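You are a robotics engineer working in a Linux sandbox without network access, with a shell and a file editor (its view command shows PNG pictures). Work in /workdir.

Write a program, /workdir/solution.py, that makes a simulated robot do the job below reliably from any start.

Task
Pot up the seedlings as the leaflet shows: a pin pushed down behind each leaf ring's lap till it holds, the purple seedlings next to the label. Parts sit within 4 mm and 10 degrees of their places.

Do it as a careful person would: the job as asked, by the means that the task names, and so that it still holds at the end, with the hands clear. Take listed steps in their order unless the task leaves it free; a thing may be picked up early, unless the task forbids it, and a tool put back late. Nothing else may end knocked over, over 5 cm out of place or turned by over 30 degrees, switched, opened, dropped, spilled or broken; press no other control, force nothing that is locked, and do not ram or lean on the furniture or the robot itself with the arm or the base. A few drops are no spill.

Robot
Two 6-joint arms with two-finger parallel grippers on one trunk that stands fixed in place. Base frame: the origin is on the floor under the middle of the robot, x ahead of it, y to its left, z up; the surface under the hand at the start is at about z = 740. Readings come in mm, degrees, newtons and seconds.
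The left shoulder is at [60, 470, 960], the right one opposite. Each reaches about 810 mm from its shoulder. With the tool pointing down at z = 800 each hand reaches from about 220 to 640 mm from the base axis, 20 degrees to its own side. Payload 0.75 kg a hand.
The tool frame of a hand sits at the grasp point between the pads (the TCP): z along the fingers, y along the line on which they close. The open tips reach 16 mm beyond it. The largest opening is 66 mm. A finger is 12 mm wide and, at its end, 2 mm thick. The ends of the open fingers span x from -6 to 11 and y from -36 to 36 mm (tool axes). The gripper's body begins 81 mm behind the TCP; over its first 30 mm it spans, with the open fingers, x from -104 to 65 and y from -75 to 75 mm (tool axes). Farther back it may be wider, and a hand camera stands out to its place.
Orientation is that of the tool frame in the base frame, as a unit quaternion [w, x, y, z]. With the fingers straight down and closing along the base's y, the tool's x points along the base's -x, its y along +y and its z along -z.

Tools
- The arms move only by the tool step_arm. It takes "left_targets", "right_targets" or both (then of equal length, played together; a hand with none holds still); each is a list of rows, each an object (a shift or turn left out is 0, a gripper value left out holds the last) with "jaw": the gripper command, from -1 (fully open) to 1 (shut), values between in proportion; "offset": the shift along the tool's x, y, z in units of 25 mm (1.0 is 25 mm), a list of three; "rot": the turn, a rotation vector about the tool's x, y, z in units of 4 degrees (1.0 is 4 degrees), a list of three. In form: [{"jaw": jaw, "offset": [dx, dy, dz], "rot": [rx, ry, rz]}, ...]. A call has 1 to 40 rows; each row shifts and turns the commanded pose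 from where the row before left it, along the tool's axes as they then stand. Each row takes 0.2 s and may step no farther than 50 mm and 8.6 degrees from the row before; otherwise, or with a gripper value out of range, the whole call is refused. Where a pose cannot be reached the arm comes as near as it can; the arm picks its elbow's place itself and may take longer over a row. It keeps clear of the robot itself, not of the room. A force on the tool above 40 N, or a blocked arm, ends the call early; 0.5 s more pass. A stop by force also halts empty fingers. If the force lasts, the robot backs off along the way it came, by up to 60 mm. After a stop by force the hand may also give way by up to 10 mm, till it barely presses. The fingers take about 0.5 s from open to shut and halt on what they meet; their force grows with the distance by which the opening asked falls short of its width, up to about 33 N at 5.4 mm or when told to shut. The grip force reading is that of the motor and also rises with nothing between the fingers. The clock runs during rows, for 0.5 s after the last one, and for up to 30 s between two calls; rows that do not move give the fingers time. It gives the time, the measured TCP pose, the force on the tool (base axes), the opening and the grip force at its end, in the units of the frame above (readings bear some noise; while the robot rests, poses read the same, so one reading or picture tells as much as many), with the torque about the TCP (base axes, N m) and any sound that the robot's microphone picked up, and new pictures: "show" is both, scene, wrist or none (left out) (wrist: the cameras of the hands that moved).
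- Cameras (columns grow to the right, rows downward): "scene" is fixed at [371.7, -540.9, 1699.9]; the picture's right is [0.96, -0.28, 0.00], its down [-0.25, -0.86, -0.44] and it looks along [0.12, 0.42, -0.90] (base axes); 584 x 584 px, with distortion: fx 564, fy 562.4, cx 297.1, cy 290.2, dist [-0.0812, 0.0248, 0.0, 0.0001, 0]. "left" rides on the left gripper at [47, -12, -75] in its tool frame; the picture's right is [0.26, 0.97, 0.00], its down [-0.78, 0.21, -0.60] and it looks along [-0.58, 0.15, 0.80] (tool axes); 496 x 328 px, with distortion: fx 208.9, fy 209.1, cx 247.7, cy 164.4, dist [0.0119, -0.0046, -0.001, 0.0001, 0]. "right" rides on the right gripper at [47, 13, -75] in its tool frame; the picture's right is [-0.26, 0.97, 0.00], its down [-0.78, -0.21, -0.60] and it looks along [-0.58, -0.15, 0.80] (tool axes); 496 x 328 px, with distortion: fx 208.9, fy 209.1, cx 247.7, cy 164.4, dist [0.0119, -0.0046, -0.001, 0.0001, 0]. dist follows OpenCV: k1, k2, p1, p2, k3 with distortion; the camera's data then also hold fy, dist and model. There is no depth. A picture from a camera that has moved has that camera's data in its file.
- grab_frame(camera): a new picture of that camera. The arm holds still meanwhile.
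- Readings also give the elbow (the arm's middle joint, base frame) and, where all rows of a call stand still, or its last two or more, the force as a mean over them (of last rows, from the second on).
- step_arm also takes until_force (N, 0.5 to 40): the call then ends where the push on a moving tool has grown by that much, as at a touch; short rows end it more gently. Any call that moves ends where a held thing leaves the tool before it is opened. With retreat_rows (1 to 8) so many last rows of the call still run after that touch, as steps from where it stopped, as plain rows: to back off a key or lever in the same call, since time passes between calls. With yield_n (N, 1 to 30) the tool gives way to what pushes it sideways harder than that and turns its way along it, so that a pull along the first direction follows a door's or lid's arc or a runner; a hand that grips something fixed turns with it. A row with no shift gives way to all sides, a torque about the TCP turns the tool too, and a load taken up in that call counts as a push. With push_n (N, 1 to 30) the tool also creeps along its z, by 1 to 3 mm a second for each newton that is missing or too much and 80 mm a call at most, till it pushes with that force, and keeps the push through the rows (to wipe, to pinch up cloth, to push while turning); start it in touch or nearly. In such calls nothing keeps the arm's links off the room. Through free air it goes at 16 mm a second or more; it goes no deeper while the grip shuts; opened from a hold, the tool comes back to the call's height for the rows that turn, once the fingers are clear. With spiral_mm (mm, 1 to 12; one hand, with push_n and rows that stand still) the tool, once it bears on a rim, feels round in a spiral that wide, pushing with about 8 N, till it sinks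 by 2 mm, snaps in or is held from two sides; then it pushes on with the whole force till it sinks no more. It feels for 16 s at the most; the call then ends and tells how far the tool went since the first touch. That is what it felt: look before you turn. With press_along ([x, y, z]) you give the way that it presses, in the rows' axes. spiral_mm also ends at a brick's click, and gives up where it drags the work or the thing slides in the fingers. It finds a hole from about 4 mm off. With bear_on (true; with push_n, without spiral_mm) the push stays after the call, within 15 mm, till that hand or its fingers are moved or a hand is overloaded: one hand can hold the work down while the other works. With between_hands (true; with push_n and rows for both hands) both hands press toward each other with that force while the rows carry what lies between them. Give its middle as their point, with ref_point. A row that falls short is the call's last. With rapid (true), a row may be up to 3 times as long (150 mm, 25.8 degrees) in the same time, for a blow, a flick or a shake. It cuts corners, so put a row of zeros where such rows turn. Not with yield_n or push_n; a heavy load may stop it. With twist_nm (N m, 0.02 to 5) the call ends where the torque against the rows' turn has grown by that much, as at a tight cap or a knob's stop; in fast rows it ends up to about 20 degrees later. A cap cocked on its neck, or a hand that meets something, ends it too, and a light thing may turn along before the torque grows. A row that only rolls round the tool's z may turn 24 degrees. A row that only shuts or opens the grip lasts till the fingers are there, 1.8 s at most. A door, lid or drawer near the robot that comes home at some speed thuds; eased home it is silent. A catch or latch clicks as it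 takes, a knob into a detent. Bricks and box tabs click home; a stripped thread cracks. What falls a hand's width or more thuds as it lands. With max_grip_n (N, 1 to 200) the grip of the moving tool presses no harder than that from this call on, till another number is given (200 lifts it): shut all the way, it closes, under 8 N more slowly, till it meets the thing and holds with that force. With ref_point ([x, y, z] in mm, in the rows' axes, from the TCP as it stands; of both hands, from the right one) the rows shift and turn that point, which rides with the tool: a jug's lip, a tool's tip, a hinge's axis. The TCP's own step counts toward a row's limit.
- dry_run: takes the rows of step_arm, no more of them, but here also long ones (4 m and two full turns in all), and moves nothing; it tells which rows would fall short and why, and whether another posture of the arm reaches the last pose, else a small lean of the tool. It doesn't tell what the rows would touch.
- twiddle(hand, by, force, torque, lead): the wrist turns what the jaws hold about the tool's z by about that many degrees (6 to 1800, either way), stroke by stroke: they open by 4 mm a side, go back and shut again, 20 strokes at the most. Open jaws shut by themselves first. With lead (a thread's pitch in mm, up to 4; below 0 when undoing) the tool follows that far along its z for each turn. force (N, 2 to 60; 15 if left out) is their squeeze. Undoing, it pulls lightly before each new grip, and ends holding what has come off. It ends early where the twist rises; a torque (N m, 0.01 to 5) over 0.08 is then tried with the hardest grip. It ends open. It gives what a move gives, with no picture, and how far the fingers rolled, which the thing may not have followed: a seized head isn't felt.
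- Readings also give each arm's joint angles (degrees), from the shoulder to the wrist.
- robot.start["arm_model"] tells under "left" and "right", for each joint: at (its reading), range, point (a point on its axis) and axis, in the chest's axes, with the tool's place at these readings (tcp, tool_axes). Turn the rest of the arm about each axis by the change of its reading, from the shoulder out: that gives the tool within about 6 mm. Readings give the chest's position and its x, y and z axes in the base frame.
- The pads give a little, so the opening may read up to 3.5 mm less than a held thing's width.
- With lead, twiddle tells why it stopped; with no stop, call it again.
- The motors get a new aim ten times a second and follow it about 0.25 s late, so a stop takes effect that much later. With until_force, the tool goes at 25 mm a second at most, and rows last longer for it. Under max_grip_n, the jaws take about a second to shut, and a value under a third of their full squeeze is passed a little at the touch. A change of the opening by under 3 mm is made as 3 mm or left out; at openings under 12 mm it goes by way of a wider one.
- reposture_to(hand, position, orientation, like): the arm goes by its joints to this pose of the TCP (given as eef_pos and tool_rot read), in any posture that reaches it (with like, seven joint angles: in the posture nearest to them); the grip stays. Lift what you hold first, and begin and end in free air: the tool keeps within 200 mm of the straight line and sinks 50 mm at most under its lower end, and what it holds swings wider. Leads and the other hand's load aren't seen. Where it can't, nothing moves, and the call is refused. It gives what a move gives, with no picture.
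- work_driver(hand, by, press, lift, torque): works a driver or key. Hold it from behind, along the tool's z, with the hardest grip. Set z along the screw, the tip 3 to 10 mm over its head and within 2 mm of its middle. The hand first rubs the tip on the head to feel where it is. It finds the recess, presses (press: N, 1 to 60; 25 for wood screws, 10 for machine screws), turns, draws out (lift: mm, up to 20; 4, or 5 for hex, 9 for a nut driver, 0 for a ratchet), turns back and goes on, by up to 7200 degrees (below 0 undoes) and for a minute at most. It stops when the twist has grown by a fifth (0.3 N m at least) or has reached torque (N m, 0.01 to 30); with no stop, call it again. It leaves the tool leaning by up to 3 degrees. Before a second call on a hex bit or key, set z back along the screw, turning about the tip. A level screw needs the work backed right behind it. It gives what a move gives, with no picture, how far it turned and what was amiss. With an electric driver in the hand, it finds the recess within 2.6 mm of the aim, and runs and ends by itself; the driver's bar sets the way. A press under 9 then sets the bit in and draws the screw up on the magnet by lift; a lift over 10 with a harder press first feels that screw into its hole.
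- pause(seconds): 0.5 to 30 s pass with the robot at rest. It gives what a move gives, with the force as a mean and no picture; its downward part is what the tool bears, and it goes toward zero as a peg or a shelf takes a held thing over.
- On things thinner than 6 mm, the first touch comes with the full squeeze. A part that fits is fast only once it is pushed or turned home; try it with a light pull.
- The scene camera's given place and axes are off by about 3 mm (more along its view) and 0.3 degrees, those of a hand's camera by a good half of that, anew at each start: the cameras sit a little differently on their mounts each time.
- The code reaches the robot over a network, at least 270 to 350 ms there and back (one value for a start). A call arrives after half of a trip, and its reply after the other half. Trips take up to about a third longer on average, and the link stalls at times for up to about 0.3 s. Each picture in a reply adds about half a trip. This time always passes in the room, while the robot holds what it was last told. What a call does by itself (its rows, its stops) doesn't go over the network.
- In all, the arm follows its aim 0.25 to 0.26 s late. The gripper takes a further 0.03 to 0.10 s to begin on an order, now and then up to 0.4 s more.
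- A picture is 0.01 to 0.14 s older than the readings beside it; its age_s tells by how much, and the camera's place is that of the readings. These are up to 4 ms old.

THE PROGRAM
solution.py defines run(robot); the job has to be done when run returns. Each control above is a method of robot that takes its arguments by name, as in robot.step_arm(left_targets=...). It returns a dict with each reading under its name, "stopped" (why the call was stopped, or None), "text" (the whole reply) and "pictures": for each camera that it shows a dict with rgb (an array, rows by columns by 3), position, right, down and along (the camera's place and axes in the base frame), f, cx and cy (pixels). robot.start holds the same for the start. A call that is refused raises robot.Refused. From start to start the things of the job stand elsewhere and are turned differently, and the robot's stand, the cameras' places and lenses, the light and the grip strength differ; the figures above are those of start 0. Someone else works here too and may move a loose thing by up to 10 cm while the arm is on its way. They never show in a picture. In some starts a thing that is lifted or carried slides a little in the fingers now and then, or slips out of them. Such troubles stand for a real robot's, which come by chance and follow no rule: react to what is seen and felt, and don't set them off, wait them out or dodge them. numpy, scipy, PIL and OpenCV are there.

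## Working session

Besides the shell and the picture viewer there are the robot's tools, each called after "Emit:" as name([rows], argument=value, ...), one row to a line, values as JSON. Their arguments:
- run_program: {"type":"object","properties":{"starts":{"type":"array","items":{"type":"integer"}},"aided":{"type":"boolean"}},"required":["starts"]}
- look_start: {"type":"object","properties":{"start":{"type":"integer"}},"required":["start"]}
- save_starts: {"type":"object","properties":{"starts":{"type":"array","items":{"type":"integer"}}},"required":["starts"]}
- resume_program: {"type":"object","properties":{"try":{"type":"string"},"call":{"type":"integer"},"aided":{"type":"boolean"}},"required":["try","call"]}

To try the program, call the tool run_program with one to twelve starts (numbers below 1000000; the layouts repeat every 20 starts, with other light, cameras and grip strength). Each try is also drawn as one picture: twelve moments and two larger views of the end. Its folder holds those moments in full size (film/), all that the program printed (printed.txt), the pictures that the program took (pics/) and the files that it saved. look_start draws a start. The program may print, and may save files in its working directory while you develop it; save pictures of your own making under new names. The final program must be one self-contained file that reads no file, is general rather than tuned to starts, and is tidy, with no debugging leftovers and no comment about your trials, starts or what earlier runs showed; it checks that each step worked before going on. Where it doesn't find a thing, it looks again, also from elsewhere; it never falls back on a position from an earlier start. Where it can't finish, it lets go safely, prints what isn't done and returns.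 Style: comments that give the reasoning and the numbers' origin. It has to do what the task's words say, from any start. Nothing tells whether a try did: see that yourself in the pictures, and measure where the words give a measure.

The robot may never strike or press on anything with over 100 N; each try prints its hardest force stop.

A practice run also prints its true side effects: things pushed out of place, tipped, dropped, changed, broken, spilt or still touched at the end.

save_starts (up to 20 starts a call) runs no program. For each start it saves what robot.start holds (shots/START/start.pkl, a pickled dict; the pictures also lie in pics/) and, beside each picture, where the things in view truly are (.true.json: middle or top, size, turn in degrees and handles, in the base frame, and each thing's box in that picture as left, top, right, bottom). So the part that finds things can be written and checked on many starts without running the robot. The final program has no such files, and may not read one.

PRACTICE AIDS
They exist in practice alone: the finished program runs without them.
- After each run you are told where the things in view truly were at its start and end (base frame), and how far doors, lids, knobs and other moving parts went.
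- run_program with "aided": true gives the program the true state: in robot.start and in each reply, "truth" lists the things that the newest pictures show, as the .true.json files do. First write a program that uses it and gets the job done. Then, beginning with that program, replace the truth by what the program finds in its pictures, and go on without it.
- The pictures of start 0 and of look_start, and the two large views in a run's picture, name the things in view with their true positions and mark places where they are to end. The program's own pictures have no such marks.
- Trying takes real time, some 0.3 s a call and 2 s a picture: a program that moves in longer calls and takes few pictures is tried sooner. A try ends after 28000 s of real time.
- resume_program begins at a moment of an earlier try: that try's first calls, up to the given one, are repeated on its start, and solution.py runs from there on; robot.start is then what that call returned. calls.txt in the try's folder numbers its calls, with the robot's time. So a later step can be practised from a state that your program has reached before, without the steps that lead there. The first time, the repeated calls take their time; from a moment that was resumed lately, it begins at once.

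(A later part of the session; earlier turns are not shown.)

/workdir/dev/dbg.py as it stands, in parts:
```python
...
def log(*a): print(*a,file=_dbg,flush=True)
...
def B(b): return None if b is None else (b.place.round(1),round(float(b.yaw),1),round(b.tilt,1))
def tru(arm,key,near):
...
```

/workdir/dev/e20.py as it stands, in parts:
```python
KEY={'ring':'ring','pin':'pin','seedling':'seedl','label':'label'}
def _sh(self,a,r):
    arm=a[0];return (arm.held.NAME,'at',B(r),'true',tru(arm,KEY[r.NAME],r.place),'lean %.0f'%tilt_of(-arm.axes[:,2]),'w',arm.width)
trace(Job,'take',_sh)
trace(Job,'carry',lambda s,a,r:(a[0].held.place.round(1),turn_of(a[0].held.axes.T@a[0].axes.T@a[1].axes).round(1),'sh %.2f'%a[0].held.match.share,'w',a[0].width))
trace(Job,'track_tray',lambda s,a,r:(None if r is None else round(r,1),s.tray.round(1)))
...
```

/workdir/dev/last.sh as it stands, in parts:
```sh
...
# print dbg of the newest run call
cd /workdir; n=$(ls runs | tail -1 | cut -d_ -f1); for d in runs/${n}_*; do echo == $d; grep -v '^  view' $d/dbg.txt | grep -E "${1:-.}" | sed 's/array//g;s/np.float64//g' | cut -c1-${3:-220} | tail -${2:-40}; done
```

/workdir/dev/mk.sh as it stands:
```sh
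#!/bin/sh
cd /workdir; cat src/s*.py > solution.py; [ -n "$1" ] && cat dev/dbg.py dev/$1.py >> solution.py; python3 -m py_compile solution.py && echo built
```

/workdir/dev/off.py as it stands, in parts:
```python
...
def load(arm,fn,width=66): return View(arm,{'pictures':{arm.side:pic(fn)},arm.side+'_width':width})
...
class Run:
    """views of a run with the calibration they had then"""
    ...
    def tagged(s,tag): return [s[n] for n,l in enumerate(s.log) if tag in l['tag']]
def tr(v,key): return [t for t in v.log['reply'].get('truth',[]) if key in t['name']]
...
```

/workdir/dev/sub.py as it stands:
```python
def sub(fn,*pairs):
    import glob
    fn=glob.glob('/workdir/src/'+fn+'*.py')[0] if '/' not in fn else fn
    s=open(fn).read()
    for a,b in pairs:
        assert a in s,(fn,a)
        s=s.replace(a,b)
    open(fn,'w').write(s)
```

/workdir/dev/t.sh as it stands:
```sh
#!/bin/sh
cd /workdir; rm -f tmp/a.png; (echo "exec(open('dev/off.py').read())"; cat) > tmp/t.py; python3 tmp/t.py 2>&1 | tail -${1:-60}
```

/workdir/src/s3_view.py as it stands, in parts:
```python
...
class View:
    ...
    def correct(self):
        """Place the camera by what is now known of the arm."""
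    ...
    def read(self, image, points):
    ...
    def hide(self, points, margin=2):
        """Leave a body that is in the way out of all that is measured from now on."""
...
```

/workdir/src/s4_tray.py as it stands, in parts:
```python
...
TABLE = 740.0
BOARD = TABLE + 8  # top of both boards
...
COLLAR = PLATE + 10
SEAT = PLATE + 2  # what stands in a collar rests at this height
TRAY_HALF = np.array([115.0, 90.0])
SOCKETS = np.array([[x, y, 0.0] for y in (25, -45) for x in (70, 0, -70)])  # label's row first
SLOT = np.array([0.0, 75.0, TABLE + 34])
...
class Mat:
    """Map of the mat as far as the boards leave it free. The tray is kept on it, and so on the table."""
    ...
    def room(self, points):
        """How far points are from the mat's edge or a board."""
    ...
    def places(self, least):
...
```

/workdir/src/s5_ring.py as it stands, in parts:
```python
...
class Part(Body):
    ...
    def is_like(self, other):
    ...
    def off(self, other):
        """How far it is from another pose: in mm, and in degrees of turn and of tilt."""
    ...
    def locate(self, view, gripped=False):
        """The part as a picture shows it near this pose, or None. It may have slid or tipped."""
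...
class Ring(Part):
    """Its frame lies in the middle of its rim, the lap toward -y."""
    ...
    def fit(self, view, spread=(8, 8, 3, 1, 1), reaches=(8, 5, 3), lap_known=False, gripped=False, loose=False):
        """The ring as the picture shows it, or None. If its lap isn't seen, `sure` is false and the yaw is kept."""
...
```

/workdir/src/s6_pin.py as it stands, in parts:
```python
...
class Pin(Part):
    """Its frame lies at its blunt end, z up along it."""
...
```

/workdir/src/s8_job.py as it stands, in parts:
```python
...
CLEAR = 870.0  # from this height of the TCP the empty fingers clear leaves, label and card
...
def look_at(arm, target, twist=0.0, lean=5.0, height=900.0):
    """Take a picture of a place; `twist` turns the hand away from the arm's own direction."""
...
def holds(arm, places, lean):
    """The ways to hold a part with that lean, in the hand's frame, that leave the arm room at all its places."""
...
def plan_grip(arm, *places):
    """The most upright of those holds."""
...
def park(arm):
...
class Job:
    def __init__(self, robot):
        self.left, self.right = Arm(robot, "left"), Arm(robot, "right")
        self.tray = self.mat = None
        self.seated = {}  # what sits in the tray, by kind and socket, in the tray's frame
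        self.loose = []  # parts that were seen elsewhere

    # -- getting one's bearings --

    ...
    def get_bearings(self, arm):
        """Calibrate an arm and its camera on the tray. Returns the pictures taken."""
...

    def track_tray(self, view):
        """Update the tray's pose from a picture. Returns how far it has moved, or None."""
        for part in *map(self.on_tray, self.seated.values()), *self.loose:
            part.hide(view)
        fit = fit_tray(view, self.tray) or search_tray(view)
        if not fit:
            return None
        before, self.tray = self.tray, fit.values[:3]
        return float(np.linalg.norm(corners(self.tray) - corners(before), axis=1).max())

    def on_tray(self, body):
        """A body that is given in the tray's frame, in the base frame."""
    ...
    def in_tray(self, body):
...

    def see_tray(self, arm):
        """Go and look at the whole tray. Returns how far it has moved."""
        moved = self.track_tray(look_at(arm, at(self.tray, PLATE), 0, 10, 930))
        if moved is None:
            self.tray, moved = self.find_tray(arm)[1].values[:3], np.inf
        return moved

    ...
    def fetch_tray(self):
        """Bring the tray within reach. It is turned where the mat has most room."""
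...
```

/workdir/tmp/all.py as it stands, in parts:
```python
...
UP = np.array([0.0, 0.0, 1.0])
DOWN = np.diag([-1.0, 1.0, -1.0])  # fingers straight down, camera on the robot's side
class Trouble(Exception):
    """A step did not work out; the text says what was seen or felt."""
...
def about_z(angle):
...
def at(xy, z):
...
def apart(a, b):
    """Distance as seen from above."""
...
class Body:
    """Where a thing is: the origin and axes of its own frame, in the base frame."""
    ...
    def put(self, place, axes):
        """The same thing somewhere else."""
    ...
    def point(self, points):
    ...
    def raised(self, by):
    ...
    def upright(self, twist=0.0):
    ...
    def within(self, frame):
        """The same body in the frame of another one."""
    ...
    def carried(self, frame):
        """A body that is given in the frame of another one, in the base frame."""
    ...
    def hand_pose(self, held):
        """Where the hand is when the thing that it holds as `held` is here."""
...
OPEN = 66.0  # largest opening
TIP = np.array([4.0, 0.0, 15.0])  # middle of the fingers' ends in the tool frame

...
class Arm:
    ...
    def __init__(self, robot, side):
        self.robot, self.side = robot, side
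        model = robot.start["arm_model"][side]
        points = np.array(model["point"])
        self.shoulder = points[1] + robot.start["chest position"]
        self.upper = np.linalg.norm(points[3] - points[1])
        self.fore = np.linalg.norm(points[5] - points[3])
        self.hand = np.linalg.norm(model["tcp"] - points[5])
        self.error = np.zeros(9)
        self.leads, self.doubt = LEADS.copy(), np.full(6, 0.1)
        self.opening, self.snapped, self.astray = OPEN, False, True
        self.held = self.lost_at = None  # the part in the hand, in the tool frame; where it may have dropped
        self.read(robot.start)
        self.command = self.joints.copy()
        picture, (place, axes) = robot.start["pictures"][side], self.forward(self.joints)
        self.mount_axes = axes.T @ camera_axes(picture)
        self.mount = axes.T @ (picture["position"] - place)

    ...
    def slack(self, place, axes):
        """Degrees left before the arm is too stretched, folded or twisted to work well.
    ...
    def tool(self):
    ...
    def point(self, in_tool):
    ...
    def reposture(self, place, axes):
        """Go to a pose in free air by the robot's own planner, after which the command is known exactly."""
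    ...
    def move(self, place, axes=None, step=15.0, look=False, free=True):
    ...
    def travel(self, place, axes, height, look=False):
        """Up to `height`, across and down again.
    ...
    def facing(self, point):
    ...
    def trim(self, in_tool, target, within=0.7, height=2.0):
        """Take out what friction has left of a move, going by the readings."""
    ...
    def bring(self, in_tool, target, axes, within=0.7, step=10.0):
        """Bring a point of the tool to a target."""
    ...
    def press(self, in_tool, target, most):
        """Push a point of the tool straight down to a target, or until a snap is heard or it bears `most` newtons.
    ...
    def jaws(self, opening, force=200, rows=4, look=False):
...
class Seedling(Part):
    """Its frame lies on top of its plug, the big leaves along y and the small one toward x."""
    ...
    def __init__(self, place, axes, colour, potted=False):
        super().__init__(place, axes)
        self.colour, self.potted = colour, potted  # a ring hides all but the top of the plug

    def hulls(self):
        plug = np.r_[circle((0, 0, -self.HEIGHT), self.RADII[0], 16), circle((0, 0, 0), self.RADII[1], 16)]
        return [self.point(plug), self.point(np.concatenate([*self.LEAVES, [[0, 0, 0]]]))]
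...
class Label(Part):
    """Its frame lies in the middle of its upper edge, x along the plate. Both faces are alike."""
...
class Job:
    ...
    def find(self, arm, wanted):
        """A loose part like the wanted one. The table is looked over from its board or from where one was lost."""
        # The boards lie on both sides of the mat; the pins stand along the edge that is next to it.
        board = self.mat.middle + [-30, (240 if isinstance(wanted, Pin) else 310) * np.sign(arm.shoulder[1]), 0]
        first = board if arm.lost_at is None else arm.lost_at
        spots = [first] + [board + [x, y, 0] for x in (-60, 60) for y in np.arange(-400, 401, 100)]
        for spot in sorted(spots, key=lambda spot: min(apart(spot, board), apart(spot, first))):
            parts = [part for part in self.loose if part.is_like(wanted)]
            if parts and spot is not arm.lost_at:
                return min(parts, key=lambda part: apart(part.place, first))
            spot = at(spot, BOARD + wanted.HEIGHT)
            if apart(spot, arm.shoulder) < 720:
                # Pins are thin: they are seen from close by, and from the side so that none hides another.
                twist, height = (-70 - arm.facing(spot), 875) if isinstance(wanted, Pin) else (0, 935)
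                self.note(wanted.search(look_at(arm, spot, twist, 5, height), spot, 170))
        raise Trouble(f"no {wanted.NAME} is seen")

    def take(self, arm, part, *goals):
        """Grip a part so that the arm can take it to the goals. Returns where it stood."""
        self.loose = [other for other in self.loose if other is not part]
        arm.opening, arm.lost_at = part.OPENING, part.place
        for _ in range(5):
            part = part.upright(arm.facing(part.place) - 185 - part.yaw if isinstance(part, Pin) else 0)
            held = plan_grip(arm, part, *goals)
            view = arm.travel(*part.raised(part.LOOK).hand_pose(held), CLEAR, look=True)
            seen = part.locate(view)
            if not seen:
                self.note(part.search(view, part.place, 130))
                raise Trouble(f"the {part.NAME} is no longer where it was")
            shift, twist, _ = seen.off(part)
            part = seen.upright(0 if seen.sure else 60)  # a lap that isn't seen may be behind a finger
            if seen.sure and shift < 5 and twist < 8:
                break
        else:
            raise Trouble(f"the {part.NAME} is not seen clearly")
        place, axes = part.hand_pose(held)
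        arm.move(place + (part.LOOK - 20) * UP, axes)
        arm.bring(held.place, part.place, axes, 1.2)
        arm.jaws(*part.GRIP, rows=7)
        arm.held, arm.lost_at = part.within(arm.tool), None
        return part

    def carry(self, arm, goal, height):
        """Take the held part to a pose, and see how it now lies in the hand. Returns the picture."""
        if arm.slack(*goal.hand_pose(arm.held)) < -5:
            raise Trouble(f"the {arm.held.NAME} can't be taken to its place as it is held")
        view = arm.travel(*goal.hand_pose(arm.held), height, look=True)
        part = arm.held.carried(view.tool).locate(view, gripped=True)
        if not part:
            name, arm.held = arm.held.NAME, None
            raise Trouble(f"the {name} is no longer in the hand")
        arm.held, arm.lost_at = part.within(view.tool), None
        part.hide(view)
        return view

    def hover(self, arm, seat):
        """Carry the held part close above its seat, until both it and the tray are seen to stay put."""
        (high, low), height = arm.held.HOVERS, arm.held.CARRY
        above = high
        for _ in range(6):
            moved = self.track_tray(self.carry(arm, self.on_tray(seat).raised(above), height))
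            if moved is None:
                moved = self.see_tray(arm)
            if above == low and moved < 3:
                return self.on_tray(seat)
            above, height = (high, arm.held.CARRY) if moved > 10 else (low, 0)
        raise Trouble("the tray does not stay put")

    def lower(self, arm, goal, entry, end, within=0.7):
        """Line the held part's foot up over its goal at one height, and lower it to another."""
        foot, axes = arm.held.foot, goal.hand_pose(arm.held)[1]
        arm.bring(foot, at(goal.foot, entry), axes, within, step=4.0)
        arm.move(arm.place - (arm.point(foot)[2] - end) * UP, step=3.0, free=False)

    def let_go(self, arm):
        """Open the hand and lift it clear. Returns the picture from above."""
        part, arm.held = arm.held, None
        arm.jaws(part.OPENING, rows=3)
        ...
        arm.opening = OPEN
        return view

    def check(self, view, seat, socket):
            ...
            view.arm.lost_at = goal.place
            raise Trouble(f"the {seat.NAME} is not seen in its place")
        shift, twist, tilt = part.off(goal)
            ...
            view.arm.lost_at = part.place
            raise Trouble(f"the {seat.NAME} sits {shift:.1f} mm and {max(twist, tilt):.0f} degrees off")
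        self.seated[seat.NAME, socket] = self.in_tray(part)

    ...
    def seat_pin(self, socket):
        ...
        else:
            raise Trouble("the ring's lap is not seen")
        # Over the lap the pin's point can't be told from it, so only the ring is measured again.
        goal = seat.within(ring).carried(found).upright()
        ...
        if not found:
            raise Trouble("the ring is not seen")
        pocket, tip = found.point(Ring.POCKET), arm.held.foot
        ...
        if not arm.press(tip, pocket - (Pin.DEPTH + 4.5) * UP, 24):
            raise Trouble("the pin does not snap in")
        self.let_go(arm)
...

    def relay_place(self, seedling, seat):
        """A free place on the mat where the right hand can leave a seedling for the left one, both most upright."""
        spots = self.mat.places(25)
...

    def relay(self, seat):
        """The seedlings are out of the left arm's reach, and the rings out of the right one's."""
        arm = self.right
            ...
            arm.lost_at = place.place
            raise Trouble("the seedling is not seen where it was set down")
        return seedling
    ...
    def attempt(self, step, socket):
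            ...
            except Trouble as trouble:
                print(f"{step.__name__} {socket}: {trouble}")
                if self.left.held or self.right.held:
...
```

View /workdir/start0/pics/000_scene.png

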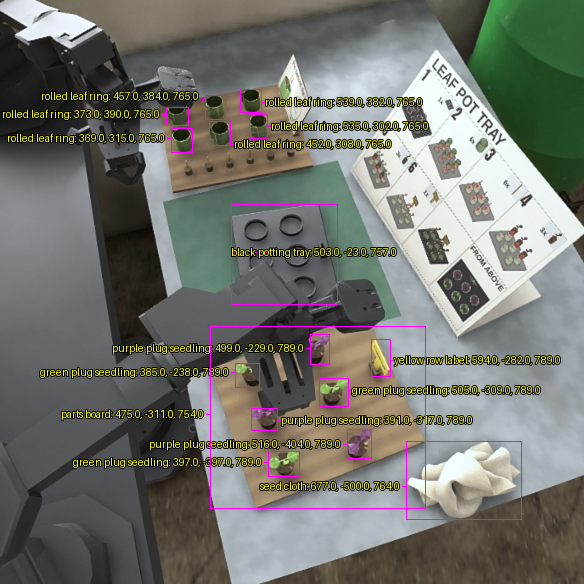

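```bash
cd /workdir && ls runs | tail -8; grep -E "^take|^carry" runs/033_start0/dbg.txt | sed 's/array//g;s/np.float64//g' | cut -c1-200 | awk 'NR%3==1' | head -40; cat runs/033_start0/printed.txt | tail -20; ls runs/033_start0
```

```text
028_start0
028_start7
029_start0
030_start0
031_start0
031_start7
032_start0
033_start0
take ('ring', 'at', (([451.5, 304.3, 783.1]), -89.0, 0.0), 'true', ([453.0, 307.0, 765.0], -88.0, 0), 'lean 0', 'w', 34.8)
take ('ring', 'at', (([457.4, 382.1, 783.1]), -33.5, 0.0), 'true', ([457.0, 384.0, 765.0], -33.0, 0), 'lean 0', 'w', 35.0)
take ('ring', 'at', (([534.8, 298.5, 782.7]), -58.7, 0.0), 'true', ([536.0, 303.0, 765.0], -58.0, 0), 'lean 10', 'w', 35.0)
take ('ring', 'at', (([538.7, 377.5, 783.1]), -113.8, 0.0), 'true', ([539.0, 382.0, 766.0], -113.0, 0), 'lean 0', 'w', 34.8)
take ('ring', 'at', (([368.5, 310.1, 783.6]), -133.8, 0.0), 'true', ([370.0, 315.0, 765.0], -133.0, 0), 'lean 0', 'w', 34.8)
take ('ring', 'at', (([373.9, 386.9, 783.9]), -79.0, 0.0), 'true', ([374.0, 390.0, 765.0], -78.0, 0), 'lean 0', 'w', 34.8)
take ('pin', 'at', (([454.2, 227.2, 788. ]), 143.3, 0.0), 'true', ([455.0, 231.0, 768.0], 178.0, 3), 'lean 0', 'w', 1.1)
carry (([3.3, 0.4, 7.7]), ([-0.5,  3.9, -0.2]), 'sh 1.00', 'w', 1.1)
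take ('pin', 'at', (([542.2, 222.2, 788. ]), 147.7, 0.0), 'true', ([543.0, 226.0, 768.0], 177.0, 3), 'lean 0', 'w', 1.1)
carry (([3.8, 0.1, 6.7]), ([0.3, 4.7, 0.2]), 'sh 1.00', 'w', 1.1)
take ('seedling', 'at', (([ 520.7, -404. ,  783.2]), 120.3, 0.0), 'true', ([516.0, -404.0, 789.0], 121.0, 0), 'lean 0', 'w', 25.5)
carry (([1.5, 0.6, 7.6]), ([-0.5, -1.8, -2.2]), 'sh 0.59', 'w', 26.2)
carry (([0.6, 0.8, 9.2]), ([-0.7,  0.2,  1.3]), 'sh 0.52', 'w', 27.3)
carry TROUBLE the seedling is no longer in the hand
take ('seedling', 'at', (([317.3, -68.9, 775.5]), 179.5, 0.0), 'true', ([320.0, -65.0, 781.0], -179.0, 0), 'lean 7', 'w', 25.5)
take ('seedling', 'at', (([ 503.3, -229. ,  782.9]), -85.4, 0.0), 'true', ([500.0, -229.0, 789.0], -86.0, 1), 'lean 0', 'w', 26.8)
carry (([ 6.4, -0.7,  6.5]), ([-0.2,  2.6,  1.1]), 'sh 0.42', 'w', 26.0)
carry (([3.7, 0.7, 7.4]), ([-0.4, -0.6, -0.4]), 'sh 0.73', 'w', 26.6)
carry (([ 3.7, -0.6,  5.4]), ([-1.7, -0.7, -0. ]), 'sh 0.69', 'w', 26.0)
carry (([2. , 1. , 5.8]), ([-0.2, -0. ,  0.2]), 'sh 0.51', 'w', 25.5)
take ('seedling', 'at', (([ 388.7, -238.2,  782.9]), -85.3, 0.0), 'true', ([384.0, -238.0, 789.0], -86.0, 1), 'lean 0', 'w', 25.7)
carry (([4.7, 0.2, 8.3]), ([-1.8, -1.2, -3.7]), 'sh 0.58', 'w', 26.8)
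carry (([ 2.6, -0.7,  7.3]), ([-0.1,  0.5,  1.4]), 'sh 0.49', 'w', 26.2)
carry (([ 3.9, -0.7,  4.3]), ([-0.5, -1.5, -1.4]), 'sh 0.72', 'w', 26.0)
take ('label', 'at', (([ 598.4, -280.9,  827.4]), 94.5, 0.0), 'true', ([594.0, -282.0, 789.0], -86.0, 2), 'lean 18', 'w', 55.4)
take TROUBLE the label is out of the right arm's reach
seat_seedling 0: the seedling sits 3.2 mm and 1 degrees off
seat_seedling 0: the seedling is no longer in the hand
seat_seedling 1: the seedling is not seen in its place
seat_seedling 1: the seedling is not seen in its place
seat_seedling 1: there is no room on the mat to pass the seedling on
seat_seedling 2: the seedling sits 16.9 mm and 22 degrees off
seat_seedling 2: there is no room on the mat to pass the seedling on
seat_seedling 2: there is no room on the mat to pass the seedling on
seat_seedling 3: the seedling sits 4.2 mm and 7 degrees off
seat_seedling 3: the seedling is no longer in the hand
seat_seedling 3: the seedling sits 4.3 mm and 5 degrees off
seat_seedling 4: the seedling is not seen in its place
seat_seedling 4: the seedling is no longer in the hand
seat_seedling 4: no seedling is seen
seat_seedling 5: no seedling is seen
seat_seedling 5: no seedling is seen
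seat_seedling 5: no seedling is seen
seat_label 0: the label sits 4.0 mm and 1 degrees off
seat_label 0: the label is out of the right arm's reach
seat_label 0: the label is out of the right arm's reach
calls.txt
dbg.txt
film
film.png
label.state
log.pkl
moves.txt
pics
pin.state
printed.txt
ring.state
seedling.state
solution.py
```

```bash
cd /workdir && cat shots/0/pics/000_scene.true.json | head -c 1800; echo; python3 - <<'E'
import pickle
d=pickle.load(open('/workdir/runs/033_start0/log.pkl','rb'))
l=d['log'][60]['reply']
print(l['text'][:1500])
print([t for t in l['truth']][:3])
E
```

```text
{"time_s": 0.0, "things": [{"name": "black potting tray", "centre": [503.0, -23.0, 757.0], "size": [230.0, 180.0, 34.0], "yaw": -97.0, "tilt": 0, "foot_top_z": [740.0, 774.0], "box": [231, 204, 337, 304]}, {"name": "rolled leaf ring", "centre": [373.0, 390.0, 765.0], "size": [38.0, 43.0, 34.0], "yaw": -78.0, "tilt": 0, "foot_top_z": [748.0, 782.0], "box": [166, 107, 188, 125]}, {"name": "green plug seedling", "centre": [385.0, -238.0, 789.0], "size": [33.0, 46.0, 81.0], "yaw": -86.0, "tilt": 0, "foot_top_z": [748.0, 829.0], "box": [235, 363, 259, 387]}, {"name": "rolled leaf ring", "centre": [369.0, 315.0, 765.0], "size": [38.0, 43.0, 34.0], "yaw": -133.0, "tilt": 0, "foot_top_z": [748.0, 782.0], "box": [171, 128, 192, 152]}, {"name": "green plug seedling", "centre": [505.0, -309.0, 789.0], "size": [33.0, 46.0, 81.0], "yaw": -86.0, "tilt": 0, "foot_top_z": [748.0, 829.0], "box": [319, 378, 348, 406]}, {"name": "rolled leaf ring", "centre": [457.0, 384.0, 765.0], "size": [38.0, 43.0, 34.0], "yaw": -33.0, "tilt": 0, "foot_top_z": [748.0, 782.0], "box": [205, 95, 225, 119]}, {"name": "green plug seedling", "centre": [397.0, -397.0, 789.0], "size": [33.0, 46.0, 81.0], "yaw": -86.0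, "tilt": 0, "foot_top_z": [748.0, 829.0], "box": [268, 451, 299, 476]}, {"name": "rolled leaf ring", "centre": [452.0, 308.0, 765.0], "size": [38.0, 43.0, 34.0], "yaw": -88.0, "tilt": 0, "foot_top_z": [748.0, 782.0], "box": [209, 121, 230, 145]}, {"name": "purple plug seedling", "centre": [499.0, -229.0, 789.0], "size": [33.0, 46.0, 81.0], "yaw": -86.0, "tilt": 0, "foot_top_z": [748.0, 829.0], "box": [310, 334, 329, 364]}, {"name": "rolled leaf ring", "centre": [539.0, 382.0, 765.0], "size": [38.0, 43.0, 34.0], "yaw": -113.0, "tilt": 0, "foot_top_z": [748.0, 782.0], "box": [240, 89, 261, 112]}, {"
time: 671.4
left_eef_pos: [498.4, 142.5, 846.7]
left_tool_rot: [0.052, 0.111, 0.992, -0.001]
left_force: [-0.5, -0.3, -1.1]
left_torque: [-0.01, 0.09, -0.03]
left_width: 1.3
left_grip_force: 33.2
left_joint angles: [37.8, 42.1, 0.0, 66.8, -3.2, 66.0, 26.2]
left_elbow: [254.0, 319.1, 1143.0]
right_eef_pos: [306.3, -470.5, 977.7]
right_tool_rot: [-0.009, 0.008, 1.0, -0.02]
right_force: [2.4, -0.6, 0.7]
right_torque: [-0.04, 0.1, -0.08]
right_width: 66.0
right_grip_force: 0.0
right_joint angles: [1.8, -18.2, 0.0, 124.9, -2.4, 74.5, 3.2]
right_elbow: [23.0, -471.0, 1264.1]
left joints allow a turn about the tool's z of: [200.0, -150.0]
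chest position: [0.1, -0.1, 960.1]
chest axes: [[1.0, 0.0, 0.0], [0.0, 1.0, 0.0], [0.0, 0.0, 1.0]]
[{'name': 'black potting tray', 'centre': [433.0, 77.0, 757.0], 'size': [230.0, 180.0, 34.0], 'yaw': -177.0, 'tilt': 0, 'foot_top_z': [740.0, 774.0]}, {'name': 'rolled leaf ring', 'centre': [500.0, 127.0, 771.0], 'size': [38.0, 43.0, 34.0], 'yaw': -177.0, 'tilt': 0, 'foot_top_z': [754.0, 788.0]}, {'name': 'green plug seedling', 'centre': [385.0, -238.0, 789.0], 'size': [33.0, 46.0, 81.0], 'yaw': -86.0, 'tilt': 0, 'foot_top_z': [748.0, 829.0]}]
```

```bash
cd /workdir && grep -E "view .* (take|find)" runs/033_start0/dbg.txt | head -20; dev/t.sh <<'E'
R=Run('033_start0')
for v in R.tagged('take')[:14]:
    v.arm.error=v.arm.error+np.r_[np.zeros(8),4]; v.correct()
    T=tr(v,'ring')
    p=v.tool.point([3.5,0,45])
    t=min(T,key=lambda t:apart(t['centre'],p))
    if apart(t['centre'],p)>30: continue
    r=Ring(at(t['centre'],782),about_z(t['yaw']))
    for i in range(2): r=r.fit(v) or r
    print(v.n,r.place,t['centre'],round(r.tilt,1))
E
```

```text
1 [452.46 305.26 783.97] [452.0, 308.0, 765.0] 0.1
2 [452.22 305.22 784.16] [452.0, 308.0, 765.0] 0.4
6 [457.12 383.1  784.44] [457.0, 384.0, 765.0] 0.1
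7 [457.06 383.17 784.1 ] [457.0, 384.0, 765.0] 0.4
11 [535.01 300.07 783.98] [535.0, 302.0, 765.0] 0.1
12 [535.08 299.87 784.02] [535.0, 302.0, 765.0] 0.2
16 [539.85 378.2  784.01] [539.0, 382.0, 765.0] 0.3
17 [539.68 378.07 784.19] [539.0, 382.0, 765.0] 0.4
24 [369.58 310.24 784.57] [369.0, 315.0, 765.0] 0.6
28 [374.34 387.99 784.88] [373.0, 390.0, 765.0] 0.5
```

```bash
cd /workdir && python3 - <<'E'
import pickle,glob
for f in sorted(glob.glob('runs/*/log.pkl')):
    try: d=pickle.load(open(f,'rb'))
    except Exception as e: continue
    L=d['log'] if isinstance(d,dict) else []
    w=[(l['reply'][l['side']+'_width']) for l in L if 'reply' in l and l['reply'][l['side']+'_width']<6]
    if w: print(f,sorted(set(w)))
E
```

```text
runs/024_start0/log.pkl [1.1, 1.3]
runs/027_start0/log.pkl [0.0, 1.1, 1.3]
runs/029_start0/log.pkl [1.3]
runs/031_start0/log.pkl [1.3]
runs/031_start7/log.pkl [1.3]
runs/033_start0/log.pkl [1.1, 1.3]
```

```bash
cd /workdir && cp -r src tmp/src_ctx6a && cat > src/s9_steps.py <<'E'
    # -- finding, taking and carrying parts --

    def note(self, parts):
        """Remember parts that a picture shows outside their seats."""
        for part in parts:
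            if all(apart(part.place, self.on_tray(other).place) > 25 for other in self.seated.values()):
                self.loose = [other for other in self.loose if apart(part.place, other.place) > 20] + [part]

    def search(self, view, wanted, centre, half):
        """Note the parts of one kind round a place, on the boards or on the mat."""
        found = wanted.search(view, centre, half, self.board if isinstance(wanted, Pin) else BOARD)
        self.note(part.put(at(part.place, TABLE + part.HEIGHT), part.axes) if self.mat.room(part.place[None])[0] > 0
                  and not self.over_tray(part.place) else part for part in found)

    def find(self, arm, wanted):
        """A loose part like the wanted one. The table is looked over from its board or from where one was lost."""
        # The boards lie on both sides of the mat; the pins stand along the edge that is next to it.
        board = self.mat.middle + [-30, (240 if isinstance(wanted, Pin) else 310) * np.sign(arm.shoulder[1]), 0]
        first = board if arm.lost_at is None else arm.lost_at
        spots = [first] + [board + [x, y, 0] for x in (-60, 60) for y in np.arange(-400, 401, 100)]
        for spot in sorted(spots, key=lambda spot: min(apart(spot, board), apart(spot, first))):
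            parts = [part for part in self.loose if part.is_like(wanted)]
            if parts and spot is not arm.lost_at:
                return min(parts, key=lambda part: apart(part.place, first))
            spot = at(spot, BOARD + wanted.HEIGHT)
            if apart(spot, arm.shoulder) < 720:
                # Pins are thin: they are seen from close by, and from the side so that none hides another.
                twist, height = (-70 - arm.facing(spot), 875) if isinstance(wanted, Pin) else (0, 935)
                self.search(look_at(arm, spot, twist, 5, height), wanted, spot, 170)
        raise Trouble(f"no {wanted.NAME} is seen")

    def take(self, arm, part, *goals):
        """Grip a part so that the arm can take it to the goals."""
        self.loose = [other for other in self.loose if other is not part]
        arm.opening, arm.lost_at = part.OPENING, part.place
        for _ in range(5):
            part = part.upright(arm.facing(part.place) - 185 - part.yaw if isinstance(part, Pin) else 0)
            held = plan_grip(arm, part, *goals)
            view = arm.travel(*part.raised(part.LOOK).hand_pose(held), CLEAR, look=True)
            seen = part.locate(view)
            if not seen:
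                self.search(view, part, part.place, 130)
                raise Trouble(f"the {part.NAME} is no longer where it was")
            shift, twist, _ = seen.off(part)
            part = seen.upright(0 if seen.sure else 60)  # a lap that isn't seen may be behind a finger
            if seen.sure and shift < 5 and twist < 8:
                break
        else:
            raise Trouble(f"the {part.NAME} is not seen clearly")
        place, axes = part.hand_pose(held)
        arm.move(place + (part.LOOK - 20) * UP, axes)
        arm.bring(held.place, part.place, axes, 1.2)
        arm.jaws(*part.GRIP, rows=7)
        if arm.width < SHUT:
            self.let_go(arm, part)
            raise Trouble(f"the fingers have missed the {part.NAME}")
        arm.held, arm.source = part.within(arm.tool), part

    def carry(self, arm, goal, height):
        """Take the held part to a pose, and see how it now lies in the hand. Returns the picture."""
        if arm.slack(*goal.hand_pose(arm.held)) < -5:
            self.put_back(arm)
            raise Trouble(f"the {goal.NAME} can't be taken to its place as it is held")
        view = arm.travel(*goal.hand_pose(arm.held), height, look=True)
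        for shift in 0, 25:  # against another background it may show better
            view = arm.move(arm.place + shift * UP, look=True) if shift else view
            part = arm.width > SHUT and arm.held.carried(view.tool).locate(view, gripped=True)
            if part:
                arm.held, arm.lost_at = part.within(view.tool), None
                break
        else:
            # The opening tells whether a part is still there, but for a ring, which is not gripped tight.
            if arm.width < SHUT or isinstance(goal, Ring):
                arm.held = None
                raise Trouble(f"the {goal.NAME} is no longer in the hand")
        arm.held.carried(view.tool).hide(view)
        return view

    def hover(self, arm, seat):
        """Carry the held part close above its seat, until both it and the tray are seen to stay put."""
        (high, low), height = arm.held.HOVERS, arm.held.CARRY
        above = high
        for _ in range(6):
            moved = self.track_tray(self.carry(arm, self.on_tray(seat).raised(above), height))
            if moved is None:
                moved = self.see_tray(arm)
            if above == low and moved < 3:
                return self.on_tray(seat)
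            above, height = (high, arm.held.CARRY) if moved > 10 else (low, 0)
        raise Trouble("the tray does not stay put")

    def lower(self, arm, goal, entry, end, within=0.7):
        """Line the held part's foot up over its goal at one height, and lower it to another."""
        foot, axes = arm.held.foot, goal.hand_pose(arm.held)[1]
        arm.bring(foot, at(goal.foot, entry), axes, within, step=4.0)
        arm.move(arm.place - (arm.point(foot)[2] - end) * UP, step=3.0, free=False)

    def let_go(self, arm, part):
        """Open the hand and lift it clear. Returns the picture from above."""
        arm.held = None
        arm.jaws(part.OPENING, rows=3)
        view = arm.move(arm.place + (part.LOOK + 5) * UP, look=True)
        arm.opening = OPEN
        return view

    def put_back(self, arm):
        """Set the held part down where it came from."""
        part = arm.source
        arm.travel(*part.raised(30).hand_pose(arm.held), part.CARRY)
        self.lower(arm, part, part.foot[2] + 26, part.foot[2] + 1)
        self.let_go(arm, part)
        self.note([part])

    def check(self, view, seat, socket):
        """Record a part that is seen to sit within the task's 4 mm and 10 degrees, less what the fit may err."""
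        arm, part = view.arm, None
        for twist in None, -30, 30:
            if twist:
                view = look_at(arm, self.on_tray(seat).place, twist, 5, seat.place[2] + 90)
                self.track_tray(view, seat)
            goal = self.on_tray(seat)
            part = goal.locate(view) or part
            shift, twist, tilt = part.off(goal) if part else (np.inf, 0, 0)
            if shift < 3.5 and twist < 8 and tilt < 6:
                self.seated[seat.NAME, socket] = self.in_tray(part)
                return
        arm.lost_at = goal.place
        if not part:
            raise Trouble(f"the {seat.NAME} is not seen in its place")
        self.note([part])
        raise Trouble(f"the {seat.NAME} sits {shift:.1f} mm and {max(twist, tilt):.0f} degrees off")

    # -- steps 2 to 6. Each may be begun anew, also with its part in the hand. --

    def seat_ring(self, socket):
        arm, seat = self.left, Ring(SOCKETS[socket] + (SEAT + Ring.HEIGHT) * UP, np.eye(3))
        if not arm.held:
            self.take(arm, self.find(arm, seat), self.on_tray(seat))
            if self.mat.room(arm.source.place[None])[0] == 0:
                # The arm's readings are a little off that far from the tray, and a pin's height can't be seen.
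                self.board += (arm.source.foot[2] - self.board) / 2
        goal = self.hover(arm, seat)
        foot = arm.held.foot
        arm.bring(foot, at(goal.place, COLLAR + 3), goal.hand_pose(arm.held)[1], step=4.0)
        arm.trim(foot, at(goal.place, COLLAR - 4), 1.2)
        self.check(self.let_go(arm, seat), seat, socket)

    def seat_pin(self, socket):
        arm, ring = self.left, self.seated["ring", socket]
        seat = Pin(ring.point(Ring.POCKET) + (Pin.HEIGHT - Pin.DEPTH) * UP, about_z(ring.yaw))
        if not arm.held:
            self.take(arm, self.find(arm, seat), self.on_tray(seat))
        high, low = Pin.HOVERS
        for _ in range(3):
            view = self.carry(arm, self.on_tray(seat).raised(high), Pin.CARRY)
            found = self.on_tray(ring).fit(view, (3, 3, 2, 1, 1), lap_known=True)
            if found and found.sure:
                break
            self.see_tray(arm)
        else:
            raise Trouble("the ring's lap is not seen")
        # Over the lap the pin's point can't be told from it, so only the ring is measured again.
        goal = seat.within(ring).carried(found).upright()
        view = arm.move(*goal.raised(low).hand_pose(arm.held), step=8, look=True)
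        arm.held.carried(view.tool).hide(view)
        found = found.fit(view, (3, 3, 2, 1, 1), lap_known=True)
        if not found:
            raise Trouble("the ring is not seen")
        pocket, tip = found.point(Ring.POCKET), arm.held.foot
        arm.trim(tip, pocket + 4 * UP, 0.6)
        arm.move(arm.place - (arm.point(tip)[2] - pocket[2] + 6) * UP, step=3.0, free=False)
        if not arm.press(tip, pocket - (Pin.DEPTH + 4.5) * UP, 24):
            raise Trouble("the pin does not snap in")
        self.let_go(arm, seat)
        self.seated["pin", socket] = seat

    def relay_place(self, seedling, seat):
        """A free place on the mat where the right hand can leave a seedling for the left one, both most upright."""
        spots = self.mat.places(25)
        spots = spots[~self.over_tray(spots, 45)]
        for other in self.loose:
            if other is not seedling:
                spots = spots[np.linalg.norm((spots - other.place)[:, :2], axis=1) > 75]
        far = np.maximum(*(np.linalg.norm((spots - arm.shoulder)[:, :2], axis=1) for arm in (self.left, self.right)))
        for lean, yaw in itertools.product(range(0, 31, 4), range(0, 360, 20) if len(spots) else ()):
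            place = seedling.put(at(spots[far.argmin()], TABLE + seedling.HEIGHT), about_z(self.tray[2] + yaw))
            if any(holds(self.left, (place, self.on_tray(seat)), lean)) and any(holds(self.right, (place, seedling), lean)):
                return place
        raise Trouble("there is no room on the mat to pass the seedling on")

    def relay(self, seat):
        """The seedlings are out of the left arm's reach, and the rings out of the right one's."""
        arm = self.right
        park(self.left)
        seedling = arm.source if arm.held else self.find(arm, seat)
        place = self.relay_place(seedling.upright(), seat)
        if not arm.held:
            self.take(arm, seedling, place)
        self.carry(arm, place.raised(30), Seedling.CARRY)
        self.lower(arm, place, TABLE + 6, TABLE, 2.0)
        seedling = place.locate(self.let_go(arm, place))
        park(arm)
        if not seedling:
            arm.lost_at = place.place
            raise Trouble("the seedling is not seen where it was set down")
        return seedling

    def seat_seedling(self, socket):
        arm, colour = self.left, "purple" if socket < 3 else "green"
        seat = Seedling(SOCKETS[socket] + (SEAT + Seedling.HEIGHT) * UP, np.eye(3), colour, potted=True)
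        if not arm.held:
            near = [part for part in self.loose if part.is_like(seat) and apart(part.place, arm.shoulder) < 600]
            self.take(arm, near[0] if near else self.relay(seat), self.on_tray(seat))
        goal = self.hover(arm, seat)
        # The fingers stay above the ring, and the plug drops the last few millimetres.
        self.lower(arm, goal, SEAT + Ring.HEIGHT + 3, SEAT + 7)
        self.check(self.let_go(arm, seat), seat, socket)

    def seat_label(self, socket):
        arm, seat = self.right, Label(SLOT + 62 * UP, np.eye(3))
        if not arm.held:
            park(self.left)
            self.see_tray(arm)
            self.take(arm, self.find(arm, seat), self.on_tray(seat))
        goal = self.hover(arm, seat)
        self.lower(arm, goal, SLOT[2] + 3, SLOT[2] - 5)
        arm.press(arm.held.foot, goal.foot - 10 * UP, 8)
        self.check(self.let_go(arm, seat), seat, socket)

    def attempt(self, step, socket):
        for _ in range(3):
            try:
                return step(socket)
            except Trouble as trouble:
                print(f"{step.__name__} {socket}: {trouble}")
        step(socket)

    def prepare(self):
        for arm in self.left, self.right:
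            arm.reposture(arm.shoulder + [250, 0, 10], DOWN)
        views = self.get_bearings(self.right)
        park(self.right)
        self.mat = Mat(self.get_bearings(self.left) + views, self.tray)
        self.fetch_tray()
E
python3 - <<'E'
exec(open('dev/sub.py').read())
sub('s8',("""        self.loose = []  # parts that were seen elsewhere
""","""        self.loose = []  # parts that were seen elsewhere
        self.board = BOARD  # height of the rings' and pins' board as the left arm reads it
"""),
('''    def track_tray(self, view):
        """Update the tray's pose from a picture. Returns how far it has moved, or None."""
        for part in *map(self.on_tray, self.seated.values()), *self.loose:
            part.hide(view)
''','''    def track_tray(self, view, *also):
        """Update the tray's pose from a picture, where parts may be in the way. Returns how far it has moved, or None."""
        view = copy.copy(view)
        view.free = view.free.copy()
        for part in *map(self.on_tray, (*self.seated.values(), *also)), *self.loose:
            part.hide(view)
'''),
('''    def see_tray(self, arm):''','''    def over_tray(self, points, margin=0):
        return (np.abs(self.in_tray(Body(points, np.eye(3))).place)[..., :2] < TRAY_HALF + margin).all(-1)

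    def see_tray(self, arm):'''))
sub('s2',("TIP = np.array","SHUT = 0.5  # a smaller reading means empty fingers; on a pin it is 1.2\nTIP = np.array"),
("self.held = self.lost_at = None  # the part in the hand, in the tool frame; where it may have dropped",
 "self.held = self.source = None  # the part in the hand: in the tool frame, and where it came from\n        self.lost_at = None  # where a part may have been left behind"))
sub('dev/e20.py',("return (arm.held.NAME,'at',B(r),'true',tru(arm,KEY[r.NAME],r.place)","r=arm.source;return (arm.held.NAME,'at',B(r),'true',tru(arm,KEY[r.NAME],r.place)"),
("'sh %.2f'%a[0].held.match.share","'sh %.2f'%a[0].held.match.share if hasattr(a[0].held,'match') else ''"))
E
dev/mk.sh e20
```

```text
built
```

```bash
cd /workdir && python3 - <<'E'
exec(open('dev/sub.py').read())
sub('s7',("""        self.colour, self.potted = colour, potted  # a ring hides all but the top of the plug
""","""        self.colour, self.potted = colour, potted
        if potted:  # a ring covers all but 6 mm of the plug, for the camera and for the fingers
            self.IN_HAND = self.IN_HAND + 5.5 * UP
"""))
E
dev/mk.sh e20
```

```text
built
```

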